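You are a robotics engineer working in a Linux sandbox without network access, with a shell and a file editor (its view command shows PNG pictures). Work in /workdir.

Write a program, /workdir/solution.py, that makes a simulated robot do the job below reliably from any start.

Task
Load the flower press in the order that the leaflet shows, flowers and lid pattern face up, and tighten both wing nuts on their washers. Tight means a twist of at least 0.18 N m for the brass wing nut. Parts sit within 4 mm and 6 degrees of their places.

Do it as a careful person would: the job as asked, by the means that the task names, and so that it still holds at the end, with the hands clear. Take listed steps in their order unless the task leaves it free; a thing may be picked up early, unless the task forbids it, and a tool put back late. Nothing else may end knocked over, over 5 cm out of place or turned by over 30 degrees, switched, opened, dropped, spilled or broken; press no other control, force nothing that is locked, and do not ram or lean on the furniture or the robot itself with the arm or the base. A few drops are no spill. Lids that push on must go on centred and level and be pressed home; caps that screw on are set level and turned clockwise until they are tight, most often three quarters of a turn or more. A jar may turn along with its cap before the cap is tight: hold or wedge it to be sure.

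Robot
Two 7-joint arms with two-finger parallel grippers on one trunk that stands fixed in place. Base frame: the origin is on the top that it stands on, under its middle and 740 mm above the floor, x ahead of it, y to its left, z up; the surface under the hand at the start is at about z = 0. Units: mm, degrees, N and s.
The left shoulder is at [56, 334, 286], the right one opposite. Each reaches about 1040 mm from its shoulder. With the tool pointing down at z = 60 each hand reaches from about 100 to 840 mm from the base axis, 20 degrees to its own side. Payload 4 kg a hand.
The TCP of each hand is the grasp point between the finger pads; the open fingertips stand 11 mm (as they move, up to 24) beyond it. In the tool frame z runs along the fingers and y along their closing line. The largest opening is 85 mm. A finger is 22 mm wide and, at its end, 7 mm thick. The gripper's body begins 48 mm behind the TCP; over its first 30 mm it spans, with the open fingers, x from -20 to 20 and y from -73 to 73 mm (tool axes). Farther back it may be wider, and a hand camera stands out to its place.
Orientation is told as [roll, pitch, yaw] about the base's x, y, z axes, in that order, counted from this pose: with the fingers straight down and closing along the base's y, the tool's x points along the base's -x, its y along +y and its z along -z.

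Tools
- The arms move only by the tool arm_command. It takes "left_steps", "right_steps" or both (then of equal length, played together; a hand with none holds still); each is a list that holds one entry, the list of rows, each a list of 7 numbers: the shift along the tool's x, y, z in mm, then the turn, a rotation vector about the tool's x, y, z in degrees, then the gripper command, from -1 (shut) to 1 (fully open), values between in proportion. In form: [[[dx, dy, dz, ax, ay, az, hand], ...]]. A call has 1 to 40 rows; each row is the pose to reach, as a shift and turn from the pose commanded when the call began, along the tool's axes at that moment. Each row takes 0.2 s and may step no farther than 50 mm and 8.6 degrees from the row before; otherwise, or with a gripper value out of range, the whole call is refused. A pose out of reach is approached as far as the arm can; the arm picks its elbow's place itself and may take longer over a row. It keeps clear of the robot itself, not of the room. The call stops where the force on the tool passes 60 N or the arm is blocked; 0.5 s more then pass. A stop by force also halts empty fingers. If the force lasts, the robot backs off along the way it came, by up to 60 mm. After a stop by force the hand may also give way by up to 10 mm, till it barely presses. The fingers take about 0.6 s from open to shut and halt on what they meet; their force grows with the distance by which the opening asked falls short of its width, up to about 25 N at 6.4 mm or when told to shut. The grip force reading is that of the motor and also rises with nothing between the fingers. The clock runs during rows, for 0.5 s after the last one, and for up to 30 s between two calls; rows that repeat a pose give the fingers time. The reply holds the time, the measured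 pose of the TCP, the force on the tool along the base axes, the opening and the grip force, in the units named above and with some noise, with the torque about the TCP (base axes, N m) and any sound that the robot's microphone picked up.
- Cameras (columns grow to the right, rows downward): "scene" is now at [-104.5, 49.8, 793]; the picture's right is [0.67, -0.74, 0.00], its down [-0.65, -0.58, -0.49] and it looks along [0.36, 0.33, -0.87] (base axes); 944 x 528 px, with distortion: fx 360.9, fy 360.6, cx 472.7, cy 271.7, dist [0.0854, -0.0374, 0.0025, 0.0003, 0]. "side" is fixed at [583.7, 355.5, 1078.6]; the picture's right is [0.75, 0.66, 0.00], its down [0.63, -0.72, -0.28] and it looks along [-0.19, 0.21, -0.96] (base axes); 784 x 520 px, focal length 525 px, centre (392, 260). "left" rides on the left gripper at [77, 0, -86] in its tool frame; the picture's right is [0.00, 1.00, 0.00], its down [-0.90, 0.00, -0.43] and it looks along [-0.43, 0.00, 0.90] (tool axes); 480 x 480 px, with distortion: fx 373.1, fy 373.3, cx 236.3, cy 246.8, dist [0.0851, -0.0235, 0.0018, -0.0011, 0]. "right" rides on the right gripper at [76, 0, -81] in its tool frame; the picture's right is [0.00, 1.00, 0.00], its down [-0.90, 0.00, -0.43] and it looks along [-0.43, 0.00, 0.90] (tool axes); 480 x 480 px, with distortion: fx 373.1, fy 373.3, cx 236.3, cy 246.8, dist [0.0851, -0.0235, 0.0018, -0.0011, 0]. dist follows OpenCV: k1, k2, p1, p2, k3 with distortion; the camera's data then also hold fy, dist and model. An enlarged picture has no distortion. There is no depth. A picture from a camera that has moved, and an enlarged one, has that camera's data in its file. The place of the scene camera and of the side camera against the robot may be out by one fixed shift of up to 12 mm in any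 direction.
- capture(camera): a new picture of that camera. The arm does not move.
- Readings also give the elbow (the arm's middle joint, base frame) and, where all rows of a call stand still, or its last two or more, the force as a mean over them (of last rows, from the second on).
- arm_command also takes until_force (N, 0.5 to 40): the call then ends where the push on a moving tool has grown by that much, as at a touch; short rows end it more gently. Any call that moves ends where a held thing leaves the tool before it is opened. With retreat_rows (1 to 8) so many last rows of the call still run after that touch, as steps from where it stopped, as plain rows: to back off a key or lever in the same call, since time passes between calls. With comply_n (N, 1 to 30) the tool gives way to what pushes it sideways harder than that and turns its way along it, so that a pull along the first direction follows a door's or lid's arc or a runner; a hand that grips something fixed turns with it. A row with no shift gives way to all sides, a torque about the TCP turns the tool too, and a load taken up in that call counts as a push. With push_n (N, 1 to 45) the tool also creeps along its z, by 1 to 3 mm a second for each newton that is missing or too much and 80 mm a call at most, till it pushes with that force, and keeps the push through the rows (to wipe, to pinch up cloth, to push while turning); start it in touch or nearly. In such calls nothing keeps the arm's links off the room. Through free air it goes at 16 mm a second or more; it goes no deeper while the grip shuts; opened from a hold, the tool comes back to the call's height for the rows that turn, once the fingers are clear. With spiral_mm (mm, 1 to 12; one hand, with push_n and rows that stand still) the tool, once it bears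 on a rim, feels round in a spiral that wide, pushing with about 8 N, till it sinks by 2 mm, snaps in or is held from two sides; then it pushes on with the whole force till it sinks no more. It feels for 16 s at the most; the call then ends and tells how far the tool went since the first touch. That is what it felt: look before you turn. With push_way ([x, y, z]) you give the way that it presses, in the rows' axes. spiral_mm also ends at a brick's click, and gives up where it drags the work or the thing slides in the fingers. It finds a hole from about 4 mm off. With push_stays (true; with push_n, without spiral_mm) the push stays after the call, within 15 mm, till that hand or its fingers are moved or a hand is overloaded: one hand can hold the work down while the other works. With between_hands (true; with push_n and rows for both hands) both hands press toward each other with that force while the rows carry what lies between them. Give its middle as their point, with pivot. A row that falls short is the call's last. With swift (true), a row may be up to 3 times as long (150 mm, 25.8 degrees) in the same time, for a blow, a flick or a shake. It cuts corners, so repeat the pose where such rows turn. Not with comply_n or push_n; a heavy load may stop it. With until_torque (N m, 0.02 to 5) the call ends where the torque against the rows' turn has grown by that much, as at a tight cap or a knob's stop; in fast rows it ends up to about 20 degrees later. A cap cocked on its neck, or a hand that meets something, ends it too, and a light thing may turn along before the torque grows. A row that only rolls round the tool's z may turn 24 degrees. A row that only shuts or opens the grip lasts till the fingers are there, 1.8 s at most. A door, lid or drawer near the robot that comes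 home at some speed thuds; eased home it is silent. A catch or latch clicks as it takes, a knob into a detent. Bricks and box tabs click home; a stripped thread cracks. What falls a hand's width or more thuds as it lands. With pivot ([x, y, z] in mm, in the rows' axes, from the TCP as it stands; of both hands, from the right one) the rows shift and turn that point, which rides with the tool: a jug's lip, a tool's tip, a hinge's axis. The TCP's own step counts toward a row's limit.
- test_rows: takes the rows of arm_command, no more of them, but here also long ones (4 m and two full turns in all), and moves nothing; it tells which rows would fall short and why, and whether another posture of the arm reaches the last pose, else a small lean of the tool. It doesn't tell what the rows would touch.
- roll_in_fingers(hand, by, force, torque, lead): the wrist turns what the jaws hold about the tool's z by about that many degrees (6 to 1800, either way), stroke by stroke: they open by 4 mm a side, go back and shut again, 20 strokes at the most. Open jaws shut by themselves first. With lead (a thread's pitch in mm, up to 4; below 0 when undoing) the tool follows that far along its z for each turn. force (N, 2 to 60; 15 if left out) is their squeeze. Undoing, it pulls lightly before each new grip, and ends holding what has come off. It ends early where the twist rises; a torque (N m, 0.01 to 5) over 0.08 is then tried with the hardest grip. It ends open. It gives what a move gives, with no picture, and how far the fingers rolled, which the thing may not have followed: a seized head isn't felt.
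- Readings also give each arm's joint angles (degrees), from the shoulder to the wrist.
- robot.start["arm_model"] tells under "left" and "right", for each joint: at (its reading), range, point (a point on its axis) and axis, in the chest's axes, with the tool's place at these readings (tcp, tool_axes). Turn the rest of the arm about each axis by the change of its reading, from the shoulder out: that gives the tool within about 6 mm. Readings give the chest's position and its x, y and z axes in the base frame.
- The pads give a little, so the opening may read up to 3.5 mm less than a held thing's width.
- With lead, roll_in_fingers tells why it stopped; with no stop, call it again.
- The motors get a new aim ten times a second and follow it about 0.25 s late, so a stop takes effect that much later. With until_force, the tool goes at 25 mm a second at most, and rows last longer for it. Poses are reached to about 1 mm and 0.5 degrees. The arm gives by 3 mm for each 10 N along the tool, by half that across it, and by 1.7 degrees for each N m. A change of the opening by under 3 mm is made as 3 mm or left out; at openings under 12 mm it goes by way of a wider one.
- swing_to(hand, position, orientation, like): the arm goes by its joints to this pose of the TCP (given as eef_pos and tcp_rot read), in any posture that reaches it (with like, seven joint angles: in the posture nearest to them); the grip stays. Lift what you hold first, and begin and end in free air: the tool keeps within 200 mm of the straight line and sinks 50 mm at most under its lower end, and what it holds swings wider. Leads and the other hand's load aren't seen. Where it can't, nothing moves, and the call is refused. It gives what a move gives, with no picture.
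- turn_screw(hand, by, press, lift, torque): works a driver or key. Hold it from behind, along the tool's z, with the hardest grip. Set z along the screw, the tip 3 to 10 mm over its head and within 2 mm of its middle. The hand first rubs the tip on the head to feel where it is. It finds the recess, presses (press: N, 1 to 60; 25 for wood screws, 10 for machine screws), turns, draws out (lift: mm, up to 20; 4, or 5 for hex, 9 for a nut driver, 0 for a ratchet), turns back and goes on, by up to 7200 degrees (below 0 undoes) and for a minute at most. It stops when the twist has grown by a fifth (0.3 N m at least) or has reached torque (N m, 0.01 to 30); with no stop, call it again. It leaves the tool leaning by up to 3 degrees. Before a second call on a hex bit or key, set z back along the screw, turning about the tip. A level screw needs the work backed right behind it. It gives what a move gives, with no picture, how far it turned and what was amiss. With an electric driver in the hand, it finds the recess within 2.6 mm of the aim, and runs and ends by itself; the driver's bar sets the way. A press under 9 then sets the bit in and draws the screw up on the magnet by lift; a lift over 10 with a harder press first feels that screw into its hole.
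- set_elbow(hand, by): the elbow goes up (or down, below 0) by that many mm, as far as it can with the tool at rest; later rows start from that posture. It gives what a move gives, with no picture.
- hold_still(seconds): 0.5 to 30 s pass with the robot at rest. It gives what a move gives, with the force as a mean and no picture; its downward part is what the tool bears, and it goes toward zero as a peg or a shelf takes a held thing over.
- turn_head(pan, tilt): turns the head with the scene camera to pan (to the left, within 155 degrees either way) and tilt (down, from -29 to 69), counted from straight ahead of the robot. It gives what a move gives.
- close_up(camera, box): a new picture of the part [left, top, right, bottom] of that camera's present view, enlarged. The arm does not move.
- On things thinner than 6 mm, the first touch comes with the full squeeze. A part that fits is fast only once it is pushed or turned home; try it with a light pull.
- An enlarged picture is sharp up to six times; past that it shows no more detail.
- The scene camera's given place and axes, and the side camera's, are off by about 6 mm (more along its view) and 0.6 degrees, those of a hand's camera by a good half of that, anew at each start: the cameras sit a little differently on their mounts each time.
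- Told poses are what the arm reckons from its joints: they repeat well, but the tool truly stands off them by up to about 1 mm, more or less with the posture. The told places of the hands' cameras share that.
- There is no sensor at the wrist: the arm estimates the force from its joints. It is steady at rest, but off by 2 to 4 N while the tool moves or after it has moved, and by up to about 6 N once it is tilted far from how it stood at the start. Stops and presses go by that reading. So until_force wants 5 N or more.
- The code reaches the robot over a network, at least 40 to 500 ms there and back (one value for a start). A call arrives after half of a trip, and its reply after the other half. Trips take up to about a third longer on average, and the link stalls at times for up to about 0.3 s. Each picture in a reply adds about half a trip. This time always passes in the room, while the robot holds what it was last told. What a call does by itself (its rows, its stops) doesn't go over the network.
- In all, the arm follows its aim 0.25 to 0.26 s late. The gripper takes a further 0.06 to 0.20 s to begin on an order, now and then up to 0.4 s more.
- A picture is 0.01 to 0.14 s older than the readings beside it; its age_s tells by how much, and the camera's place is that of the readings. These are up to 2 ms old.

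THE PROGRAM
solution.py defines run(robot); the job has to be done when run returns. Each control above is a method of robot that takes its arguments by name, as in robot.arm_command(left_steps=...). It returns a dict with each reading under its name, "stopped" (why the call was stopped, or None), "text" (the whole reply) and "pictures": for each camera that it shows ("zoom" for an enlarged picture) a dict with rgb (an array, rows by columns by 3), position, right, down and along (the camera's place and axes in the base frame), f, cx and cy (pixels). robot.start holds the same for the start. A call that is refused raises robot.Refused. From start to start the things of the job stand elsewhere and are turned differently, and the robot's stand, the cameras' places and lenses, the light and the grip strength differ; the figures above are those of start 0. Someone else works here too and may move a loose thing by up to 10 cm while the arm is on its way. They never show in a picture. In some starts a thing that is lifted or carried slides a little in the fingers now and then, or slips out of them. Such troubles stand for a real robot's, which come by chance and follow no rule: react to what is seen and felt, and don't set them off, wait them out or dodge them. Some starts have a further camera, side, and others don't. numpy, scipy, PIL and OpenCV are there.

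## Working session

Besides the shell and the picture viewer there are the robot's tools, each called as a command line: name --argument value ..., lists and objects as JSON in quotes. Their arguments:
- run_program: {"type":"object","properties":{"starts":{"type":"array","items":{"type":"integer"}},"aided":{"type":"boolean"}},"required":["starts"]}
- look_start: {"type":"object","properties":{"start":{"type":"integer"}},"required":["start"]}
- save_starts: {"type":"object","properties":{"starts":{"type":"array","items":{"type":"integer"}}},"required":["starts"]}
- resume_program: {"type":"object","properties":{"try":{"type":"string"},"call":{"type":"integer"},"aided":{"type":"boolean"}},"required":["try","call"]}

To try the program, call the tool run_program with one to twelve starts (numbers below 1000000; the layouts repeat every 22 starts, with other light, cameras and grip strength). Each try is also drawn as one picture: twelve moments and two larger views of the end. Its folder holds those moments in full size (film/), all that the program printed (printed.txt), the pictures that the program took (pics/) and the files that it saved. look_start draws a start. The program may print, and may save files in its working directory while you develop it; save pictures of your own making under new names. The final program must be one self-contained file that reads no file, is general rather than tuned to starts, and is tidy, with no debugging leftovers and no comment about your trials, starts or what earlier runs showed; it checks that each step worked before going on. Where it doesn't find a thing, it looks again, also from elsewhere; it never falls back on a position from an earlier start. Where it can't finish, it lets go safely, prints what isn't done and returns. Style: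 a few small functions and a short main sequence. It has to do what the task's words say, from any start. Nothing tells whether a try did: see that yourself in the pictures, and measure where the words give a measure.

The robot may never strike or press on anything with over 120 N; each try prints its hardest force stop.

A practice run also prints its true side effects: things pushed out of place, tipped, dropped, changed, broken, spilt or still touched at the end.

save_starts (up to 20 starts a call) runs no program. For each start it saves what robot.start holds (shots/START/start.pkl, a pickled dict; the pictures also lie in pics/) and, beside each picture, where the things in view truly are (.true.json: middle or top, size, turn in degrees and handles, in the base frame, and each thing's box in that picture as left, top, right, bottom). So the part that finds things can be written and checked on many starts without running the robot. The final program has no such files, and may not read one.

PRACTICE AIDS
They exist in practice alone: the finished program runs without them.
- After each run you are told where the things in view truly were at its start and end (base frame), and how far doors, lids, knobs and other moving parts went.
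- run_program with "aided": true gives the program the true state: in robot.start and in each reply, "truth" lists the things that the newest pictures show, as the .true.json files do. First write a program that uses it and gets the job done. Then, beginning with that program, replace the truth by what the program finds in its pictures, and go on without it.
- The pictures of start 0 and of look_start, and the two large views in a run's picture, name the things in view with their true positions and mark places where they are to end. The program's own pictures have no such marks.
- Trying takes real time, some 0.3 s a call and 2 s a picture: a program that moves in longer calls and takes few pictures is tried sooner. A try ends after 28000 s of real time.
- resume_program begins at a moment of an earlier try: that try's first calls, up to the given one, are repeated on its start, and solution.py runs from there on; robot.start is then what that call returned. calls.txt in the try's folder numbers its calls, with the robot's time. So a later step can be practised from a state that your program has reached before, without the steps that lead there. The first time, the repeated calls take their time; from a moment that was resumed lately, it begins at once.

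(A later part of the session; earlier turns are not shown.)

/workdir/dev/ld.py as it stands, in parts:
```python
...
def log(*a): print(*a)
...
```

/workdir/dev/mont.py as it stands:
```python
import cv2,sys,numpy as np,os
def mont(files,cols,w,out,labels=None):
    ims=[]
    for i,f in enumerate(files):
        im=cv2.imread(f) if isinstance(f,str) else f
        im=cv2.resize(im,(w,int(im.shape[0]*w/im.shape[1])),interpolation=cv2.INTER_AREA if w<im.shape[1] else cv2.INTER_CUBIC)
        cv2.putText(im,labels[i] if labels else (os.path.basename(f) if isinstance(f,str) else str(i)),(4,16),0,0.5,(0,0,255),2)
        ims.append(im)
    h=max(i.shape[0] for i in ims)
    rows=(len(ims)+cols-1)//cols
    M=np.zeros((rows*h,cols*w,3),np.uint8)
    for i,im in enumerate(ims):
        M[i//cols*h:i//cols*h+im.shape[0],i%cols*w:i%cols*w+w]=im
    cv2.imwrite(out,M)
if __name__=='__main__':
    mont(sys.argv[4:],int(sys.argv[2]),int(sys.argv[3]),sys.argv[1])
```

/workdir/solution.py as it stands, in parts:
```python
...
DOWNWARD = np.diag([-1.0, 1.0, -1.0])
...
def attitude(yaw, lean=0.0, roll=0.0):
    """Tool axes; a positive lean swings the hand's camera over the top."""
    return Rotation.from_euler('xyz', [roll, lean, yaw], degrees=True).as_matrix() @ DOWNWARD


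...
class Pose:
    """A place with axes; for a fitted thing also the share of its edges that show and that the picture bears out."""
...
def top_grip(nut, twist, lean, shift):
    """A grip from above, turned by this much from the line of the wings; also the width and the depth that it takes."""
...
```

resume_program --try "063_start84" --call 55

```text
start 84: the program ran to its end; ended at 306 s after 93 calls; force stops 0; side effects: none; picture: runs/066_start84/film.png
truly, at the start (base frame, mm): flower press base middle [420.0, 508.0, 33.0], turned 180.0 degrees; corrugated card layer middle [633.0, 672.0, 14.0], turned -175.0 degrees; blue daisy blotter middle [215.0, 493.0, 14.0], turned 179.0 degrees; corrugated card layer middle [216.0, 576.0, 14.0], turned 179.0 degrees; cream fern blotter middle [639.0, 590.0, 14.0], turned -175.0 degrees; corrugated card layer middle [646.0, 507.0, 14.0], turned -175.0 degrees; pink viola blotter middle [218.0, 659.0, 14.0], turned 179.0 degrees; corrugated card layer middle [213.0, 410.0, 14.0], turned 179.0 degrees; wooden press lid middle [653.0, 424.0, 17.0], turned -175.0 degrees; steel washer middle [454.0, 379.0, 16.0], turned 178.0 degrees; steel washer middle [404.0, 381.0, 16.0], turned 178.0 degrees; brass wing nut middle [473.0, 447.0, 6.0], turned 149.0 degrees; brass wing nut middle [471.0, 595.0, 6.0], turned -68.0 degrees; flower press leaflet middle [457.0, 209.0, 133.0], turned 173.0 degrees; hardware block middle [429.0, 380.0, 8.0], turned 178.0 degrees; white tray middle [580.0, -35.0, 12.0], turned 0.0 degrees
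truly, at the end (base frame, mm): flower press base middle [416.0, 511.0, 33.0], turned -178.0 degrees; corrugated card layer middle [633.0, 672.0, 14.0], turned -175.0 degrees; blue daisy blotter middle [215.0, 493.0, 14.0], turned 179.0 degrees; corrugated card layer middle [216.0, 576.0, 14.0], turned 179.0 degrees; cream fern blotter middle [639.0, 588.0, 14.0], turned -179.0 degrees; corrugated card layer middle [416.0, 511.0, 18.0], turned -178.0 degrees; pink viola blotter middle [218.0, 659.0, 14.0], turned 179.0 degrees; corrugated card layer middle [213.0, 410.0, 14.0], turned 179.0 degrees; wooden press lid middle [653.0, 424.0, 17.0], turned -175.0 degrees; steel washer middle [454.0, 379.0, 16.0], turned 178.0 degrees; steel washer middle [404.0, 381.0, 16.0], turned 178.0 degrees; brass wing nut middle [473.0, 447.0, 6.0], turned 149.0 degrees; brass wing nut middle [471.0, 595.0, 6.0], turned -68.0 degrees; hardware block middle [429.0, 380.0, 8.0], turned 178.0 degrees; ribbed drying rack middle [215.0, 535.0, 6.0], turned 179.0 degrees; flower press leaflet middle [457.0, 209.0, 133.0], turned 173.0 degrees
```

```bash
cd /workdir; cut -c1-230 runs/066_start84/log.txt | grep -v "^top\|^bolts\|board"
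```

```text
mount [ -4.14  -0.27   4.58   0.18  -0.28  -0.1  420.98 508.01   0.06] misfit 0.6192204429776197 2.183702132821338 6
deck [431.  377.2   8. ] ypr[177.56   0.     0.  ] s0.97/1.00
fallen [ 83.69 -14.38  40.62] ypr[57.49  0.45 58.97] s0.00/0.00 0.79 1 3
lay down [504.69 493.72  40.62] ypr[57.55  0.45 58.97] s0.00/0.00 [-15.    36.57  -2.2 ] ypr[ 0.  0. 90.] s0.00/0.00 6.5 9.509358173042752 12.0
172s at grip [479.1 492.9  70.1] [-122.4   -0.4   30.9] err [ 0.26  0.23 -0.75] gap 24.5 F [1.4 0.7 0.7] T [-0.22  0.16  0.06] q [-54  38 -18 119 -53  24  32]  
173s gripped [478.9 492.8  70.6] [-122.4   -0.3   31. ] err [ 0.06  0.13 -0.25] gap 4.3 F [ 0.7  1.  -0.2] T [-0.16 -0.16 -0.11] q [-54  38 -18 119 -53  24  32]  
width 4.4 4.3
181s on slope [630.2 518.5  64.2] [-174.8   -0.1   39.9] err [0.2  0.68 0.09] gap 4.3 F [0.4 0.6 1.4] T [-0.14 -0.1  -0.07] q [-40  70 -14  47 -22  84  33]  
edge? ['[649.67 454.63  34.82] ypr[ 4.96  1.23 89.43] s0.53/1.00']
fallen [225.64  -3.16  16.42] ypr[ 5.38 -0.05 -0.15] s0.00/0.00 0.97 1 4
cramp -10.0 0 False
layer card [646.69 506.26  16.63] ypr[ 5.47 -0.15 -0.19] s0.99/1.00 card (0, 180, 0)
274s at grip [646.9 506.2  29.9] [-174.6   -0.1   -0.1] err [-0.54 -0.26 -0.22] gap 67.9 F [-0.8 -0.5  0.2] T [ 0.03 -0.16  0.04] q [-18  57  -2  67   3  56  10]  
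276s gripped [647.1 506.1  30.4] [-174.6    0.    -0.1] err [-0.34 -0.36  0.28] gap 54.0 F [-0.8 -0.4  0. ] T [-0.03 -0.18  0.02] q [-18  57  -2  67   3  56  10]  
width 54.0 54.0
held [-0.32 -0.18 -0.12] ypr[-0.02 -0.    0.31] 0.99 0.52 54.0 6 0 0
held [-0.03  0.03  0.03] ypr[-0.02  0.07 -0.29] 0.85 0.52 54.0 26 -20 -25
296s entered [417.6 510.8  71.8] [-178.2   -0.1   -0.2] err [-0.39  0.3   0.64] gap 54.0 F [ 0.7 -0.1 -0.8] T [-0.07 -0.05 -0.01] q [-30  32  -4 114   4  34  21]  
held [ 0.03  0.01 -0.05] ypr[ 0.   -0.09 -0.02] 1.0 0.52 54.0 6 0 0
through [ 0.36 -0.35 58.08] ypr[0.04 0.03 0.05]
300s down [417.6 511.4  36.6] [-178.2    0.1    0.2] err [-0.18  0.58  0.42] gap 54.0 F [ 0.7  1.7 -1.2] T [-0.29 -0.09  0.  ] q [-30  37  -4 115   4  28  21]  
ON? card card False
DONE 304.7
```

```bash
cd /workdir; cat > dev/t98.py <<'EOF'
exec(open('/workdir/dev/ld.py').read())
import re
out=[];wash=[]
for f in glob.glob('/workdir/runs/04[3-9]*/log.txt')+glob.glob('/workdir/runs/0[56]*/log.txt'):
    ch=nut=None;w=False
    for l in open(f):
        if l.startswith('twist'): ch=np.array(re.findall(r'-?\d+\.?\d*',l.split(']')[0]),float); w=False
        if l.startswith('washer'): w=True; ch=None
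        if l.startswith('TROUBLE'): ch=None; w=False
        m=re.match(r'nut \[(.*?)\] ypr\[(.*?)\]',l)
        if m: nut=Pose(np.array(m[1].split(),float),attitude(*np.array(m[2].split(),float))@DOWNWARD)
        m=re.search(r'gripped .* gap (\S+)',l)
        if m:
            if ch is not None: out.append((round(float(m[1])-top_grip(nut,*ch)[1],1),float(m[1]),f.split('/')[-2]))
            elif w: wash.append(float(m[1])-20)
            ch=None;w=False
print(len(out),sorted(out)[-6:]); print(len(wash),np.sort(wash)[-4:])
EOF
python dev/t98.py; python dev/final.py && cp solution.py old/final_run067.py && cp -r src old/src_run067; md5sum solution.py; diff old/final_run063.py solution.py
```

```text
200 [(np.float64(0.1), 34.1, '062_start1'), (np.float64(0.1), 34.1, '062_start1'), (np.float64(0.1), 34.1, '062_start12'), (np.float64(0.1), 34.1, '062_start12'), (np.float64(0.1), 34.1, '062_start12'), (np.float64(0.1), 34.1, '062_start12')]
89 [0.2 0.2 0.2 0.2]
undefined set() unused {'__init__', '__add__', '__matmul__'}
unused attrs set()
1712 lines, longest 130 over 130: 0
96c2da659c62971d4c551b93db402d36  solution.py
810a811
>         expect(hand.gap < width + 2.5, 'the fingers have closed on more than the part')
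996a998,1003
>     def worth(hold, slope):
>         grip = layer @ hold
>         cramp = max(bench.intrusion(grip.at(gripper_points(thickness, thickness + 20))) - 2, 0)
>         return (min(bench.merit(grip), bench.merit(slope @ hold), 8) - abs(hold.place[0]) / 10
>                 - 8 * cramp - 30 * bench.missed_with(grip))
> 
998c1005
<     edge = Pose([0, WIDTH / 2 - 15, -thickness / 2], turn([-90, 0, 0]))
---
>     edges = [Pose([shift, WIDTH / 2 - 15, -thickness / 2], turn([-90, 0, 0])) for shift in (0, 15, -15, 30, -30, 45, -45)]
1000c1007
<              for lean in (0, 15, -15, 30, -30) for flip in (0, 180)]
---
>              for edge in edges for lean in (0, 15, -15, 30, -30) for flip in (0, 180)]
1003,1004c1010
<     hold, slope = max(((hold, slope) for hold in holds for slope in slopes),
<                       key=lambda pair: min(bench.merit(layer @ pair[0]), bench.merit(pair[1] @ pair[0]), 8))
---
>     hold, slope = max(((hold, slope) for hold in holds for slope in slopes), key=lambda pair: worth(*pair))
1605,1606c1611,1616
<     hand, give, lean = bench.hand, np.zeros(3), bench.press.axes[:, 1] * -3 * end
<     yaw = follow_press(bench, end, nut)
---
>     def bear_down(gain):
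>         give[:] += (hand.force - UP * PUSH) / [3, 3, 4] * gain
>         expect(not hand.move(on_wings(nut, turned, 0, lean) + give, step=4), 'the hand was stopped on the nut')
> 
>     hand, give, lean, turned = bench.hand, np.zeros(3), bench.press.axes[:, 1] * -3 * end, 0
>     follow_press(bench, end, nut)
1609,1612c1619,1624
<         for turned in [0] * 5 + list(range(10, 181, 10)):
<             give += (hand.force - UP * PUSH) / [3, 3, 4] * (0.3 if turned else 1)
<             expect(not hand.move(on_wings(nut, turned, 0, lean) + give, step=4), 'the hand was stopped on the nut')
<             twists += [hand.torque[2]] if turned else []
---
>         for _ in range(5):
>             bear_down(1)
>         yaw = follow_press(bench, end, nut)
>         for turned in range(10, 181, 10):
>             bear_down(0.3)
>             twists.append(hand.torque[2])
1615c1627
<             if turned and turned % 20 == 0 and abs(wrap(follow_press(bench, end, nut) - yaw)) > 6:
---
>             if turned % 20 == 0 and abs(wrap(follow_press(bench, end, nut) - yaw)) > 6:
```

run_program --starts '[91,92,93,94,96,98,99,100,102,105,106,141]'

```text
start 91: the program ran to its end; ended at 1164 s after 856 calls; force stops 0; side effects: none; picture: runs/067_start91/film.png
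truly, at the start (base frame, mm): flower press base middle [433.0, 474.0, 33.0], turned -175.0 degrees; corrugated card layer middle [641.0, 668.0, 14.0], turned -175.0 degrees; blue daisy blotter middle [174.0, 494.0, 14.0], turned -179.0 degrees; corrugated card layer middle [172.0, 577.0, 14.0], turned -179.0 degrees; cream fern blotter middle [648.0, 586.0, 14.0], turned -175.0 degrees; corrugated card layer middle [655.0, 503.0, 14.0], turned -175.0 degrees; pink viola blotter middle [170.0, 660.0, 14.0], turned -179.0 degrees; corrugated card layer middle [175.0, 411.0, 14.0], turned -179.0 degrees; wooden press lid middle [662.0, 420.0, 17.0], turned -175.0 degrees; steel washer middle [445.0, 402.0, 16.0], turned 180.0 degrees; steel washer middle [395.0, 402.0, 16.0], turned 180.0 degrees; brass wing nut middle [339.0, 627.0, 6.0], turned 121.0 degrees; brass wing nut middle [406.0, 373.0, 8.0], turned -178.0 degrees; ribbed drying rack middle [173.0, 535.0, 6.0], turned -179.0 degrees; flower press leaflet middle [484.0, 225.0, 133.0], turned 175.0 degrees; pink mailer left inner wall middle [-33.0, 570.0, 2.0], turned to 0.0 degrees (shut 90.0, open 0.0)
truly, at the end (base frame, mm): flower press base middle [433.0, 476.0, 33.0], turned -176.0 degrees; corrugated card layer middle [432.0, 475.0, 25.0], turned -176.0 degrees; blue daisy blotter middle [432.0, 476.0, 22.0], turned -176.0 degrees; corrugated card layer middle [432.0, 476.0, 33.0], turned -176.0 degrees; cream fern blotter middle [433.0, 475.0, 29.0], turned -176.0 degrees; corrugated card layer middle [432.0, 476.0, 18.0], turned -176.0 degrees; pink viola blotter middle [432.0, 476.0, 37.0], turned 4.0 degrees; corrugated card layer middle [434.0, 475.0, 41.0], turned -176.0 degrees; wooden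 press lid middle [434.0, 475.0, 48.0], turned -176.0 degrees; steel washer middle [505.0, 481.0, 54.0], turned 172.0 degrees; steel washer middle [361.0, 470.0, 54.0], turned 180.0 degrees; brass wing nut middle [360.0, 471.0, 64.0], turned -147.0 degrees; brass wing nut middle [506.0, 481.0, 64.0], turned -161.0 degrees; hardware block middle [421.0, 402.0, 8.0], turned -180.0 degrees; flower press leaflet middle [484.0, 225.0, 133.0], turned 175.0 degrees; ribbed drying rack middle [652.0, 544.0, 6.0], turned -175.0 degrees
truly, parts that move: pink mailer left inner wall turns from 90 (shut) to 0 (open) degrees: 0 at the start, 0 to 0 on the way, 0 at the end; pink mailer left wall top turns from 90 (shut) to 0 (open) degrees: 0 at the start, 0 to 0 on the way, 0 at the end
A wing nut is tight at 0.42 N m.
A wing nut is tight at 0.38 N m.
The press is loaded and both wing nuts are tight.

start 92: the program ran to its end; ended at 1233 s after 849 calls; force stops 0; side effects: none; picture: runs/067_start92/film.png
truly, at the start (base frame, mm): flower press base middle [413.0, 488.0, 33.0], turned 177.0 degrees; corrugated card layer middle [611.0, 670.0, 14.0], turned -175.0 degrees; blue daisy blotter middle [195.0, 494.0, 14.0], turned -180.0 degrees; corrugated card layer middle [195.0, 577.0, 14.0], turned -180.0 degrees; cream fern blotter middle [619.0, 588.0, 14.0], turned -175.0 degrees; corrugated card layer middle [626.0, 505.0, 14.0], turned -175.0 degrees; pink viola blotter middle [194.0, 660.0, 14.0], turned -180.0 degrees; corrugated card layer middle [195.0, 411.0, 14.0], turned -180.0 degrees; wooden press lid middle [634.0, 422.0, 17.0], turned -175.0 degrees; steel washer middle [443.0, 415.0, 16.0], turned 179.0 degrees; steel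 washer middle [393.0, 416.0, 16.0], turned 179.0 degrees; brass wing nut middle [383.0, 628.0, 6.0], turned -39.0 degrees; brass wing nut middle [449.0, 575.0, 6.0], turned 103.0 degrees; flower press leaflet middle [367.0, 256.0, 133.0], turned -180.0 degrees; white tray middle [580.0, -35.0, 12.0], turned 0.0 degrees; pressing block middle [290.0, -200.0, 18.0], turned 20.0 degrees
truly, at the end (base frame, mm): flower press base middle [413.0, 488.0, 33.0], turned 175.0 degrees; corrugated card layer middle [413.0, 487.0, 25.0], turned 175.0 degrees; blue daisy blotter middle [413.0, 487.0, 22.0], turned 175.0 degrees; corrugated card layer middle [414.0, 487.0, 33.0], turned 174.0 degrees; cream fern blotter middle [413.0, 488.0, 29.0], turned 175.0 degrees; corrugated card layer middle [413.0, 488.0, 18.0], turned -5.0 degrees; pink viola blotter middle [414.0, 488.0, 37.0], turned 175.0 degrees; corrugated card layer middle [413.0, 487.0, 41.0], turned 175.0 degrees; wooden press lid middle [413.0, 488.0, 48.0], turned 174.0 degrees; steel washer middle [486.0, 481.0, 54.0], turned 177.0 degrees; steel washer middle [341.0, 494.0, 54.0], turned 176.0 degrees; brass wing nut middle [340.0, 494.0, 64.0], turned -135.0 degrees; brass wing nut middle [486.0, 482.0, 64.0], turned -128.0 degrees; hardware block middle [418.0, 415.0, 8.0], turned 179.0 degrees; flower press leaflet middle [367.0, 256.0, 133.0], turned -180.0 degrees; ribbed drying rack middle [195.0, 536.0, 6.0], turned -180.0 degrees
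truly, parts that move: pink mailer left inner wall turns from 90 (shut) to 0 (open) degrees: 0 at the start, 0 to 0 on the way, 0 at the end; pink mailer left wall top turns from 90 (shut) to 0 (open) degrees: 0 at the start, 0 to 0 on the way, 0 at the end
A wing nut is tight at 0.36 N m.
A wing nut is tight at 0.38 N m.
The press is loaded and both wing nuts are tight.

start 93: the program ran to its end; ended at 1179 s after 878 calls; force stops 0; side effects: none; picture: runs/067_start93/film.png
truly, at the start (base frame, mm): flower press base middle [420.0, 508.0, 33.0], turned -180.0 degrees; corrugated card layer middle [617.0, 671.0, 14.0], turned -176.0 degrees; blue daisy blotter middle [201.0, 498.0, 14.0], turned -178.0 degrees; corrugated card layer middle [198.0, 581.0, 14.0], turned -178.0 degrees; cream fern blotter middle [624.0, 589.0, 14.0], turned -176.0 degrees; corrugated card layer middle [630.0, 506.0, 14.0], turned -176.0 degrees; pink viola blotter middle [195.0, 664.0, 14.0], turned -178.0 degrees; corrugated card layer middle [204.0, 415.0, 14.0], turned -178.0 degrees; wooden press lid middle [636.0, 423.0, 17.0], turned -176.0 degrees; steel washer middle [431.0, 384.0, 16.0], turned 179.0 degrees; steel washer middle [381.0, 385.0, 16.0], turned 179.0 degrees; brass wing nut middle [473.0, 619.0, 6.0], turned 143.0 degrees; brass wing nut middle [355.0, 448.0, 6.0], turned 60.0 degrees; flower press leaflet middle [466.0, 204.0, 133.0], turned -170.0 degrees; hardware block middle [406.0, 385.0, 8.0], turned 179.0 degrees; white tray middle [580.0, -35.0, 12.0], turned 0.0 degrees
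truly, at the end (base frame, mm): flower press base middle [419.0, 505.0, 33.0], turned 179.0 degrees; corrugated card layer middle [419.0, 505.0, 25.0], turned 179.0 degrees; blue daisy blotter middle [419.0, 505.0, 22.0], turned 179.0 degrees; corrugated card layer middle [419.0, 505.0, 33.0], turned 179.0 degrees; cream fern blotter middle [418.0, 506.0, 29.0], turned 179.0 degrees; corrugated card layer middle [419.0, 505.0, 18.0], turned 179.0 degrees; pink viola blotter middle [418.0, 505.0, 37.0], turned -1.0 degrees; corrugated card layer middle [418.0, 505.0, 41.0], turned 179.0 degrees; wooden press lid middle [418.0, 506.0, 48.0], turned 179.0 degrees; steel washer middle [491.0, 504.0, 54.0], turned 177.0 degrees; steel washer middle [345.0, 507.0, 54.0], turned 177.0 degrees; brass wing nut middle [492.0, 504.0, 64.0], turned -157.0 degrees; brass wing nut middle [346.0, 507.0, 64.0], turned -152.0 degrees; hardware block middle [406.0, 385.0, 8.0], turned 179.0 degrees; flower press leaflet middle [466.0, 204.0, 133.0], turned -170.0 degrees; ribbed drying rack middle [627.0, 547.0, 6.0], turned -176.0 degrees
truly, parts that move: pink mailer left inner wall turns from 90 (shut) to 0 (open) degrees: 0 at the start, 0 to 0 on the way, 0 at the end
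Trying again: the part has slipped out of the fingers.
A wing nut is tight at 0.38 N m.
A wing nut is tight at 0.37 N m.
The press is loaded and both wing nuts are tight.

start 94: the program ran to its end; ended at 1297 s after 865 calls; force stops 0; side effects: none; picture: runs/067_start94/film.png
truly, at the start (base frame, mm): flower press base middle [407.0, 575.0, 33.0], turned 26.0 degrees; corrugated card layer middle [656.0, 653.0, 14.0], turned 178.0 degrees; blue daisy blotter middle [197.0, 476.0, 14.0], turned -176.0 degrees; corrugated card layer middle [191.0, 559.0, 14.0], turned -176.0 degrees; cream fern blotter middle [653.0, 570.0, 14.0], turned 178.0 degrees; corrugated card layer middle [650.0, 487.0, 14.0], turned 178.0 degrees; pink viola blotter middle [185.0, 642.0, 14.0], turned -176.0 degrees; corrugated card layer middle [203.0, 393.0, 14.0], turned -176.0 degrees; wooden press lid middle [647.0, 404.0, 17.0], turned 178.0 degrees; steel washer middle [442.0, 373.0, 16.0], turned -178.0 degrees; steel washer middle [392.0, 371.0, 16.0], turned -178.0 degrees; brass wing nut middle [346.0, 681.0, 6.0], turned 143.0 degrees; brass wing nut middle [408.0, 471.0, 6.0], turned -153.0 degrees; flower press leaflet middle [356.0, 213.0, 133.0], turned -177.0 degrees; white tray middle [580.0, -35.0, 12.0], turned 0.0 degrees; pressing block middle [290.0, -200.0, 18.0], turned 20.0 degrees
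truly, at the end (base frame, mm): flower press base middle [408.0, 576.0, 33.0], turned 23.0 degrees; corrugated card layer middle [408.0, 576.0, 25.0], turned 23.0 degrees; blue daisy blotter middle [409.0, 576.0, 22.0], turned -158.0 degrees; corrugated card layer middle [409.0, 576.0, 33.0], turned -157.0 degrees; cream fern blotter middle [407.0, 576.0, 29.0], turned -157.0 degrees; corrugated card layer middle [408.0, 576.0, 18.0], turned -157.0 degrees; pink viola blotter middle [408.0, 576.0, 37.0], turned 23.0 degrees; corrugated card layer middle [409.0, 576.0, 41.0], turned -158.0 degrees; wooden press lid middle [408.0, 576.0, 48.0], turned -157.0 degrees; steel washer middle [475.0, 605.0, 54.0], turned 176.0 degrees; steel washer middle [341.0, 548.0, 54.0], turned 178.0 degrees; brass wing nut middle [475.0, 605.0, 64.0], turned -144.0 degrees; brass wing nut middle [341.0, 548.0, 64.0], turned -157.0 degrees; flower press leaflet middle [356.0, 213.0, 133.0], turned -177.0 degrees; hardware block middle [417.0, 372.0, 8.0], turned -178.0 degrees; ribbed drying rack middle [194.0, 517.0, 6.0], turned -176.0 degrees
truly, parts that move: pink mailer left inner wall turns from 90 (shut) to 0 (open) degrees: 0 at the start, 0 to 0 on the way, 0 at the end
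A wing nut is tight at 0.37 N m.
A wing nut is tight at 0.35 N m.
The press is loaded and both wing nuts are tight.

start 96: the program ran to its end; ended at 1193 s after 804 calls; force stops 0; side effects: none; picture: runs/067_start96/film.png
truly, at the start (base frame, mm): flower press base middle [406.0, 487.0, 33.0], turned 174.0 degrees; corrugated card layer middle [625.0, 669.0, 14.0], turned -177.0 degrees; blue daisy blotter middle [208.0, 505.0, 14.0], turned 173.0 degrees; corrugated card layer middle [218.0, 587.0, 14.0], turned 173.0 degrees; cream fern blotter middle [629.0, 586.0, 14.0], turned -177.0 degrees; corrugated card layer middle [632.0, 503.0, 14.0], turned -177.0 degrees; pink viola blotter middle [228.0, 669.0, 14.0], turned 173.0 degrees; corrugated card layer middle [198.0, 422.0, 14.0], turned 173.0 degrees; wooden press lid middle [636.0, 420.0, 17.0], turned -177.0 degrees; steel washer middle [449.0, 402.0, 16.0], turned 176.0 degrees; steel washer middle [399.0, 406.0, 16.0], turned 176.0 degrees; brass wing nut middle [395.0, 611.0, 6.0], turned 37.0 degrees; brass wing nut middle [452.0, 606.0, 6.0], turned 98.0 degrees; hardware block middle [424.0, 404.0, 8.0], turned 176.0 degrees; ribbed drying rack middle [630.0, 544.0, 6.0], turned -177.0 degrees; ribbed drying rack middle [213.0, 546.0, 6.0], turned 173.0 degrees
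truly, at the end (base frame, mm): flower press base middle [407.0, 488.0, 33.0], turned 174.0 degrees; corrugated card layer middle [407.0, 487.0, 25.0], turned -6.0 degrees; blue daisy blotter middle [407.0, 488.0, 22.0], turned 174.0 degrees; corrugated card layer middle [408.0, 487.0, 33.0], turned 174.0 degrees; cream fern blotter middle [408.0, 487.0, 29.0], turned -6.0 degrees; corrugated card layer middle [407.0, 488.0, 18.0], turned 175.0 degrees; pink viola blotter middle [407.0, 487.0, 37.0], turned 174.0 degrees; corrugated card layer middle [407.0, 487.0, 41.0], turned 174.0 degrees; wooden press lid middle [407.0, 488.0, 48.0], turned 174.0 degrees; steel washer middle [480.0, 481.0, 54.0], turned 176.0 degrees; steel washer middle [334.0, 495.0, 54.0], turned 177.0 degrees; brass wing nut middle [334.0, 495.0, 64.0], turned -161.0 degrees; brass wing nut middle [479.0, 480.0, 64.0], turned -129.0 degrees; hardware block middle [424.0, 404.0, 8.0], turned 176.0 degrees; flower press leaflet middle [509.0, 238.0, 133.0], turned 176.0 degrees; ribbed drying rack middle [213.0, 546.0, 6.0], turned 173.0 degrees
truly, parts that move: pink mailer left inner wall turns from 90 (shut) to 0 (open) degrees: 0 at the start, 0 to 0 on the way, 0 at the end; pink mailer left wall top turns from 90 (shut) to 0 (open) degrees: 0 at the start, 0 to 0 on the way, 0 at the end
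A wing nut is tight at 0.37 N m.
A wing nut is tight at 0.38 N m.
The press is loaded and both wing nuts are tight.

start 98: the program ran to its end; ended at 1069 s after 793 calls; force stops 0; side effects: none; picture: runs/067_start98/film.png
truly, at the start (base frame, mm): flower press base middle [415.0, 494.0, 33.0], turned 169.0 degrees; corrugated card layer middle [631.0, 671.0, 14.0], turned -176.0 degrees; blue daisy blotter middle [187.0, 509.0, 14.0], turned -174.0 degrees; corrugated card layer middle [178.0, 591.0, 14.0], turned -174.0 degrees; cream fern blotter middle [637.0, 588.0, 14.0], turned -176.0 degrees; corrugated card layer middle [643.0, 505.0, 14.0], turned -176.0 degrees; pink viola blotter middle [169.0, 674.0, 14.0], turned -174.0 degrees; corrugated card layer middle [196.0, 426.0, 14.0], turned -174.0 degrees; wooden press lid middle [649.0, 422.0, 17.0], turned -176.0 degrees; steel washer middle [430.0, 399.0, 16.0], turned -176.0 degrees; steel washer middle [380.0, 395.0, 16.0], turned -176.0 degrees; brass wing nut middle [423.0, 641.0, 6.0], turned 143.0 degrees; brass wing nut middle [399.0, 569.0, 6.0], turned 12.0 degrees; flower press leaflet middle [424.0, 227.0, 133.0], turned -175.0 degrees; white tray middle [580.0, -35.0, 12.0], turned 0.0 degrees; pressing block middle [290.0, -200.0, 18.0], turned 20.0 degrees
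truly, at the end (base frame, mm): flower press base middle [414.0, 494.0, 33.0], turned 168.0 degrees; corrugated card layer middle [413.0, 494.0, 25.0], turned 167.0 degrees; blue daisy blotter middle [414.0, 494.0, 22.0], turned 168.0 degrees; corrugated card layer middle [414.0, 495.0, 33.0], turned 167.0 degrees; cream fern blotter middle [413.0, 494.0, 29.0], turned -13.0 degrees; corrugated card layer middle [414.0, 494.0, 18.0], turned -13.0 degrees; pink viola blotter middle [415.0, 495.0, 37.0], turned 168.0 degrees; corrugated card layer middle [414.0, 495.0, 41.0], turned 168.0 degrees; wooden press lid middle [415.0, 494.0, 48.0], turned -13.0 degrees; steel washer middle [485.0, 479.0, 54.0], turned -177.0 degrees; steel washer middle [343.0, 510.0, 54.0], turned -174.0 degrees; brass wing nut middle [343.0, 510.0, 64.0], turned -121.0 degrees; brass wing nut middle [486.0, 479.0, 64.0], turned -138.0 degrees; hardware block middle [405.0, 397.0, 8.0], turned -176.0 degrees; flower press leaflet middle [424.0, 227.0, 133.0], turned -175.0 degrees; ribbed drying rack middle [183.0, 550.0, 6.0], turned -174.0 degrees
truly, parts that move: pink mailer left inner wall turns from 90 (shut) to 0 (open) degrees: 0 at the start, 0 to 0 on the way, 0 at the end; pink mailer left wall top turns from 90 (shut) to 0 (open) degrees: 0 at the start, 0 to 0 on the way, 0 at the end
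A wing nut is tight at 0.41 N m.
Trying again: the fingers closed on nothing.
A wing nut is tight at 0.39 N m.
The press is loaded and both wing nuts are tight.

start 99: the program ran to its end; ended at 1233 s after 783 calls; force stops 0; side effects: none; picture: runs/067_start99/film.png
truly, at the start (base frame, mm): flower press base middle [500.0, 537.0, 33.0], turned 86.0 degrees; corrugated card layer middle [641.0, 658.0, 14.0], turned -176.0 degrees; blue daisy blotter middle [202.0, 497.0, 14.0], turned -177.0 degrees; corrugated card layer middle [198.0, 580.0, 14.0], turned -177.0 degrees; cream fern blotter middle [647.0, 576.0, 14.0], turned -176.0 degrees; corrugated card layer middle [653.0, 493.0, 14.0], turned -176.0 degrees; pink viola blotter middle [194.0, 662.0, 14.0], turned -177.0 degrees; corrugated card layer middle [207.0, 414.0, 14.0], turned -177.0 degrees; wooden press lid middle [659.0, 410.0, 17.0], turned -176.0 degrees; steel washer middle [448.0, 397.0, 16.0], turned -179.0 degrees; steel washer middle [398.0, 397.0, 16.0], turned -179.0 degrees; brass wing nut middle [407.0, 463.0, 6.0], turned -128.0 degrees; brass wing nut middle [358.0, 660.0, 6.0], turned -89.0 degrees; flower press leaflet middle [430.0, 250.0, 133.0], turned 179.0 degrees; ribbed drying rack middle [200.0, 538.0, 6.0], turned -177.0 degrees; white tray middle [580.0, -35.0, 12.0], turned 0.0 degrees
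truly, at the end (base frame, mm): flower press base middle [499.0, 536.0, 33.0], turned 82.0 degrees; corrugated card layer middle [498.0, 537.0, 25.0], turned 82.0 degrees; blue daisy blotter middle [499.0, 536.0, 22.0], turned -98.0 degrees; corrugated card layer middle [498.0, 537.0, 33.0], turned -98.0 degrees; cream fern blotter middle [499.0, 536.0, 29.0], turned -98.0 degrees; corrugated card layer middle [499.0, 537.0, 18.0], turned -98.0 degrees; pink viola blotter middle [499.0, 536.0, 37.0], turned -98.0 degrees; corrugated card layer middle [499.0, 536.0, 41.0], turned -98.0 degrees; wooden press lid middle [499.0, 537.0, 48.0], turned -98.0 degrees; steel washer middle [489.0, 464.0, 54.0], turned 176.0 degrees; steel washer middle [509.0, 609.0, 54.0], turned 174.0 degrees; brass wing nut middle [489.0, 464.0, 64.0], turned -152.0 degrees; brass wing nut middle [509.0, 608.0, 64.0], turned -99.0 degrees; hardware block middle [423.0, 397.0, 8.0], turned -179.0 degrees; ribbed drying rack middle [650.0, 534.0, 6.0], turned -176.0 degrees; flower press leaflet middle [430.0, 250.0, 133.0], turned 179.0 degrees
truly, parts that move: pink mailer left inner wall turns from 90 (shut) to 0 (open) degrees: 0 at the start, 0 to 0 on the way, 0 at the end; pink mailer left wall top turns from 90 (shut) to 0 (open) degrees: 0 at the start, 0 to 0 on the way, 0 at the end
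A wing nut is tight at 0.36 N m.
A wing nut is tight at 0.37 N m.
The press is loaded and both wing nuts are tight.

start 100: the program ran to its end; ended at 1547 s after 921 calls; force stops 0; side effects: none; picture: runs/067_start100/film.png
truly, at the start (base frame, mm): flower press base middle [412.0, 608.0, 33.0], turned -82.0 degrees; corrugated card layer middle [637.0, 659.0, 14.0], turned 180.0 degrees; blue daisy blotter middle [216.0, 500.0, 14.0], turned 180.0 degrees; corrugated card layer middle [217.0, 583.0, 14.0], turned 180.0 degrees; cream fern blotter middle [637.0, 576.0, 14.0], turned 180.0 degrees; corrugated card layer middle [636.0, 493.0, 14.0], turned 180.0 degrees; pink viola blotter middle [217.0, 666.0, 14.0], turned 180.0 degrees; corrugated card layer middle [216.0, 417.0, 14.0], turned 180.0 degrees; wooden press lid middle [636.0, 410.0, 17.0], turned 180.0 degrees; steel washer middle [453.0, 395.0, 16.0], turned -178.0 degrees; steel washer middle [403.0, 393.0, 16.0], turned -178.0 degrees; brass wing nut middle [357.0, 458.0, 6.0], turned 0.0 degrees; brass wing nut middle [442.0, 466.0, 6.0], turned -162.0 degrees; flower press leaflet middle [356.0, 212.0, 133.0], turned 177.0 degrees; white tray middle [580.0, -35.0, 12.0], turned 0.0 degrees; ribbed drying rack middle [217.0, 541.0, 6.0], turned 180.0 degrees
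truly, at the end (base frame, mm): flower press base middle [417.0, 610.0, 33.0], turned -95.0 degrees; corrugated card layer middle [417.0, 610.0, 25.0], turned 84.0 degrees; blue daisy blotter middle [416.0, 610.0, 22.0], turned -95.0 degrees; corrugated card layer middle [417.0, 611.0, 33.0], turned -95.0 degrees; cream fern blotter middle [416.0, 610.0, 29.0], turned -95.0 degrees; corrugated card layer middle [416.0, 610.0, 18.0], turned -95.0 degrees; pink viola blotter middle [417.0, 611.0, 37.0], turned -95.0 degrees; corrugated card layer middle [417.0, 610.0, 41.0], turned -95.0 degrees; wooden press lid middle [417.0, 610.0, 48.0], turned -96.0 degrees; steel washer middle [423.0, 682.0, 54.0], turned 167.0 degrees; steel washer middle [410.0, 538.0, 54.0], turned 167.0 degrees; brass wing nut middle [410.0, 537.0, 64.0], turned -145.0 degrees; brass wing nut middle [423.0, 682.0, 64.0], turned -151.0 degrees; flower press leaflet middle [356.0, 212.0, 133.0], turned 177.0 degrees; ribbed drying rack middle [217.0, 541.0, 6.0], turned 180.0 degrees; hardware block middle [428.0, 394.0, 8.0], turned -178.0 degrees
truly, parts that move: pink mailer left inner wall turns from 90 (shut) to 0 (open) degrees: 0 at the start, 0 to 0 on the way, 0 at the end
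Trying again: the part has slipped out of the fingers.
Trying again: the layer caught on a bolt.
Trying again: the fingers closed on nothing.
Trying again: the part sits badly in the fingers.
A wing nut is tight at 0.36 N m.
A wing nut is tight at 0.36 N m.
The press is loaded and both wing nuts are tight.

start 102: the program ran to its end; ended at 1455 s after 808 calls; force stops 0; side effects: none; picture: runs/067_start102/film.png
truly, at the start (base frame, mm): flower press base middle [423.0, 484.0, 33.0], turned -179.0 degrees; corrugated card layer middle [617.0, 653.0, 14.0], turned -180.0 degrees; blue daisy blotter middle [224.0, 488.0, 14.0], turned 176.0 degrees; corrugated card layer middle [230.0, 571.0, 14.0], turned 176.0 degrees; cream fern blotter middle [618.0, 570.0, 14.0], turned -180.0 degrees; corrugated card layer middle [618.0, 487.0, 14.0], turned -180.0 degrees; pink viola blotter middle [236.0, 654.0, 14.0], turned 176.0 degrees; corrugated card layer middle [218.0, 406.0, 14.0], turned 176.0 degrees; wooden press lid middle [618.0, 404.0, 17.0], turned -180.0 degrees; steel washer middle [445.0, 402.0, 16.0], turned -180.0 degrees; steel washer middle [395.0, 402.0, 16.0], turned -180.0 degrees; brass wing nut middle [488.0, 594.0, 6.0], turned 0.0 degrees; brass wing nut middle [401.0, 597.0, 6.0], turned 95.0 degrees; flower press leaflet middle [361.0, 211.0, 133.0], turned -168.0 degrees; white tray middle [580.0, -35.0, 12.0], turned 0.0 degrees; ribbed drying rack middle [618.0, 528.0, 6.0], turned -180.0 degrees
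truly, at the end (base frame, mm): flower press base middle [422.0, 483.0, 33.0], turned 179.0 degrees; corrugated card layer middle [421.0, 483.0, 25.0], turned 180.0 degrees; blue daisy blotter middle [422.0, 483.0, 22.0], turned 179.0 degrees; corrugated card layer middle [422.0, 483.0, 33.0], turned 179.0 degrees; cream fern blotter middle [421.0, 482.0, 29.0], turned 179.0 degrees; corrugated card layer middle [422.0, 483.0, 18.0], turned 180.0 degrees; pink viola blotter middle [422.0, 483.0, 37.0], turned 0.0 degrees; corrugated card layer middle [422.0, 483.0, 41.0], turned 179.0 degrees; wooden press lid middle [422.0, 483.0, 48.0], turned 179.0 degrees; steel washer middle [495.0, 482.0, 54.0], turned -180.0 degrees; steel washer middle [349.0, 484.0, 54.0], turned 177.0 degrees; brass wing nut middle [349.0, 484.0, 64.0], turned -126.0 degrees; brass wing nut middle [495.0, 482.0, 64.0], turned -159.0 degrees; hardware block middle [420.0, 402.0, 8.0], turned -180.0 degrees; flower press leaflet middle [361.0, 211.0, 133.0], turned -168.0 degrees; ribbed drying rack middle [227.0, 530.0, 6.0], turned 176.0 degrees
truly, parts that move: pink mailer left inner wall turns from 90 (shut) to 0 (open) degrees: 0 at the start, 0 to 0 on the way, 0 at the end
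A wing nut is tight at 0.38 N m.
A wing nut is tight at 0.41 N m.
The press is loaded and both wing nuts are tight.

start 105: the program ran to its end; ended at 1398 s after 812 calls; force stops 0; side effects: none; picture: runs/067_start105/film.png
truly, at the start (base frame, mm): flower press base middle [445.0, 499.0, 33.0], turned -158.0 degrees; corrugated card layer middle [649.0, 656.0, 14.0], turned -177.0 degrees; blue daisy blotter middle [195.0, 502.0, 14.0], turned -178.0 degrees; corrugated card layer middle [191.0, 585.0, 14.0], turned -178.0 degrees; cream fern blotter middle [654.0, 573.0, 14.0], turned -177.0 degrees; corrugated card layer middle [659.0, 491.0, 14.0], turned -177.0 degrees; pink viola blotter middle [188.0, 667.0, 14.0], turned -178.0 degrees; corrugated card layer middle [198.0, 419.0, 14.0], turned -178.0 degrees; wooden press lid middle [664.0, 408.0, 17.0], turned -177.0 degrees; steel washer middle [445.0, 402.0, 16.0], turned -180.0 degrees; steel washer middle [395.0, 402.0, 16.0], turned -180.0 degrees; brass wing nut middle [450.0, 594.0, 6.0], turned 101.0 degrees; brass wing nut middle [507.0, 628.0, 6.0], turned -73.0 degrees; flower press leaflet middle [458.0, 245.0, 133.0], turned -177.0 degrees; white tray middle [580.0, -35.0, 12.0], turned 0.0 degrees; hardware block middle [420.0, 402.0, 8.0], turned -180.0 degrees
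truly, at the end (base frame, mm): flower press base middle [446.0, 500.0, 33.0], turned -161.0 degrees; corrugated card layer middle [446.0, 500.0, 25.0], turned -160.0 degrees; blue daisy blotter middle [447.0, 500.0, 22.0], turned -160.0 degrees; corrugated card layer middle [447.0, 501.0, 33.0], turned -161.0 degrees; cream fern blotter middle [446.0, 501.0, 29.0], turned -161.0 degrees; corrugated card layer middle [446.0, 501.0, 18.0], turned -161.0 degrees; pink viola blotter middle [447.0, 500.0, 37.0], turned 19.0 degrees; corrugated card layer middle [447.0, 500.0, 41.0], turned -161.0 degrees; wooden press lid middle [446.0, 500.0, 48.0], turned -161.0 degrees; steel washer middle [516.0, 524.0, 54.0], turned 178.0 degrees; steel washer middle [378.0, 475.0, 54.0], turned 177.0 degrees; brass wing nut middle [377.0, 476.0, 64.0], turned -144.0 degrees; brass wing nut middle [515.0, 524.0, 64.0], turned -139.0 degrees; hardware block middle [420.0, 402.0, 8.0], turned -180.0 degrees; flower press leaflet middle [458.0, 245.0, 133.0], turned -177.0 degrees; ribbed drying rack middle [656.0, 532.0, 6.0], turned -177.0 degrees
truly, parts that move: pink mailer left inner wall turns from 90 (shut) to 0 (open) degrees: 0 at the start, 0 to 0 on the way, 0 at the end; pink mailer left wall top turns from 90 (shut) to 0 (open) degrees: 0 at the start, 0 to 0 on the way, 0 at the end
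A wing nut is tight at 0.39 N m.
A wing nut is tight at 0.36 N m.
The press is loaded and both wing nuts are tight.

start 106: the program ran to its end; ended at 1408 s after 883 calls; force stops 0; side effects: none; picture: runs/067_start106/film.png
truly, at the start (base frame, mm): flower press base middle [420.0, 508.0, 33.0], turned -180.0 degrees; corrugated card layer middle [632.0, 673.0, 14.0], turned -175.0 degrees; blue daisy blotter middle [215.0, 493.0, 14.0], turned 179.0 degrees; corrugated card layer middle [216.0, 576.0, 14.0], turned 179.0 degrees; cream fern blotter middle [639.0, 590.0, 14.0], turned -175.0 degrees; corrugated card layer middle [646.0, 507.0, 14.0], turned -175.0 degrees; pink viola blotter middle [217.0, 659.0, 14.0], turned 179.0 degrees; corrugated card layer middle [213.0, 410.0, 14.0], turned 179.0 degrees; wooden press lid middle [653.0, 424.0, 17.0], turned -175.0 degrees; steel washer middle [454.0, 379.0, 16.0], turned 178.0 degrees; steel washer middle [404.0, 381.0, 16.0], turned 178.0 degrees; brass wing nut middle [473.0, 447.0, 6.0], turned 149.0 degrees; brass wing nut middle [471.0, 595.0, 6.0], turned -68.0 degrees; flower press leaflet middle [457.0, 209.0, 133.0], turned 173.0 degrees; white tray middle [580.0, -35.0, 12.0], turned 0.0 degrees; pressing block middle [290.0, -200.0, 18.0], turned 20.0 degrees
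truly, at the end (base frame, mm): flower press base middle [423.0, 481.0, 33.0], turned 161.0 degrees; corrugated card layer middle [422.0, 481.0, 25.0], turned 160.0 degrees; blue daisy blotter middle [422.0, 481.0, 22.0], turned 161.0 degrees; corrugated card layer middle [423.0, 481.0, 33.0], turned 161.0 degrees; cream fern blotter middle [422.0, 481.0, 29.0], turned 160.0 degrees; corrugated card layer middle [423.0, 481.0, 18.0], turned 160.0 degrees; pink viola blotter middle [423.0, 482.0, 37.0], turned -19.0 degrees; corrugated card layer middle [423.0, 481.0, 41.0], turned 161.0 degrees; wooden press lid middle [422.0, 480.0, 48.0], turned 161.0 degrees; steel washer middle [492.0, 458.0, 54.0], turned 159.0 degrees; steel washer middle [354.0, 504.0, 54.0], turned 158.0 degrees; brass wing nut middle [354.0, 505.0, 64.0], turned -165.0 degrees; brass wing nut middle [492.0, 457.0, 64.0], turned -160.0 degrees; hardware block middle [429.0, 380.0, 8.0], turned 178.0 degrees; flower press leaflet middle [457.0, 209.0, 133.0], turned 173.0 degrees; ribbed drying rack middle [215.0, 535.0, 6.0], turned 179.0 degrees
truly, parts that move: pink mailer left inner wall turns from 90 (shut) to 0 (open) degrees: 0 at the start, 0 to 0 on the way, 0 at the end
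A wing nut is tight at 0.39 N m.
Trying again: the part has slipped out of the fingers.
Trying again: the fingers closed on nothing.
A wing nut is tight at 0.41 N m.
The press is loaded and both wing nuts are tight.

start 141: the program ran to its end; ended at 1255 s after 912 calls; force stops 0; side effects: none; picture: runs/067_start141/film.png
truly, at the start (base frame, mm): flower press base middle [585.0, -569.0, 33.0], turned 52.0 degrees; corrugated card layer middle [709.0, -804.0, 14.0], turned 92.0 degrees; blue daisy blotter middle [536.0, -344.0, 14.0], turned 89.0 degrees; corrugated card layer middle [619.0, -345.0, 14.0], turned 89.0 degrees; cream fern blotter middle [626.0, -807.0, 14.0], turned 92.0 degrees; corrugated card layer middle [543.0, -810.0, 14.0], turned 92.0 degrees; pink viola blotter middle [702.0, -346.0, 14.0], turned 89.0 degrees; corrugated card layer middle [453.0, -342.0, 14.0], turned 89.0 degrees; wooden press lid middle [460.0, -813.0, 17.0], turned 92.0 degrees; steel washer middle [452.0, -597.0, 16.0], turned 95.0 degrees; steel washer middle [447.0, -547.0, 16.0], turned 95.0 degrees; brass wing nut middle [456.0, -644.0, 17.0], turned 95.0 degrees; brass wing nut middle [762.0, -382.0, 6.0], turned 18.0 degrees; pink mailer left lid wing middle [452.0, -26.0, 2.0], turned to 0.0 degrees (shut 90.0, open 0.0); mailer leaflet middle [218.0, 75.0, 133.0], turned 90.0 degrees; ribbed drying rack middle [578.0, -344.0, 6.0], turned 89.0 degrees
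truly, at the end (base frame, mm): flower press base middle [584.0, -566.0, 33.0], turned 50.0 degrees; corrugated card layer middle [584.0, -567.0, 18.0], turned -130.0 degrees; blue daisy blotter middle [584.0, -566.0, 22.0], turned -130.0 degrees; corrugated card layer middle [585.0, -566.0, 25.0], turned 50.0 degrees; cream fern blotter middle [585.0, -566.0, 29.0], turned 50.0 degrees; corrugated card layer middle [584.0, -567.0, 41.0], turned 50.0 degrees; pink viola blotter middle [584.0, -567.0, 37.0], turned 50.0 degrees; corrugated card layer middle [584.0, -566.0, 33.0], turned -130.0 degrees; wooden press lid middle [585.0, -566.0, 48.0], turned 50.0 degrees; steel washer middle [537.0, -622.0, 54.0], turned 92.0 degrees; steel washer middle [631.0, -510.0, 54.0], turned 93.0 degrees; brass wing nut middle [537.0, -622.0, 64.0], turned -62.0 degrees; brass wing nut middle [631.0, -510.0, 64.0], turned 113.0 degrees; pink mailer left lid wing middle [452.0, -26.0, 2.0], turned to 0.0 degrees (shut 90.0, open 0.0); mailer leaflet middle [218.0, 75.0, 133.0], turned 90.0 degrees; hardware block middle [450.0, -572.0, 8.0], turned 95.0 degrees
truly, parts that move: pink mailer left lid wing turns from 90 (shut) to 0 (open) degrees: 0 at the start, 0 to 0 on the way, 0 at the end; pink mailer tuck flap turns from 90 (shut) to 0 (open) degrees: -0 at the start, -0 to -0 on the way, -0 at the end; pink mailer left inner wall turns from 90 (shut) to 0 (open) degrees: 0 at the start, 0 to 0 on the way, 0 at the end
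Trying again: the part has slipped out of the fingers.
A wing nut is tight at 0.36 N m.
Trying again: the part has slipped out of the fingers.
Trying again: the fingers met something beside the part.
Trying again: the fingers met something beside the part.
A wing nut is tight at 0.40 N m.
The press is loaded and both wing nuts are tight.
```

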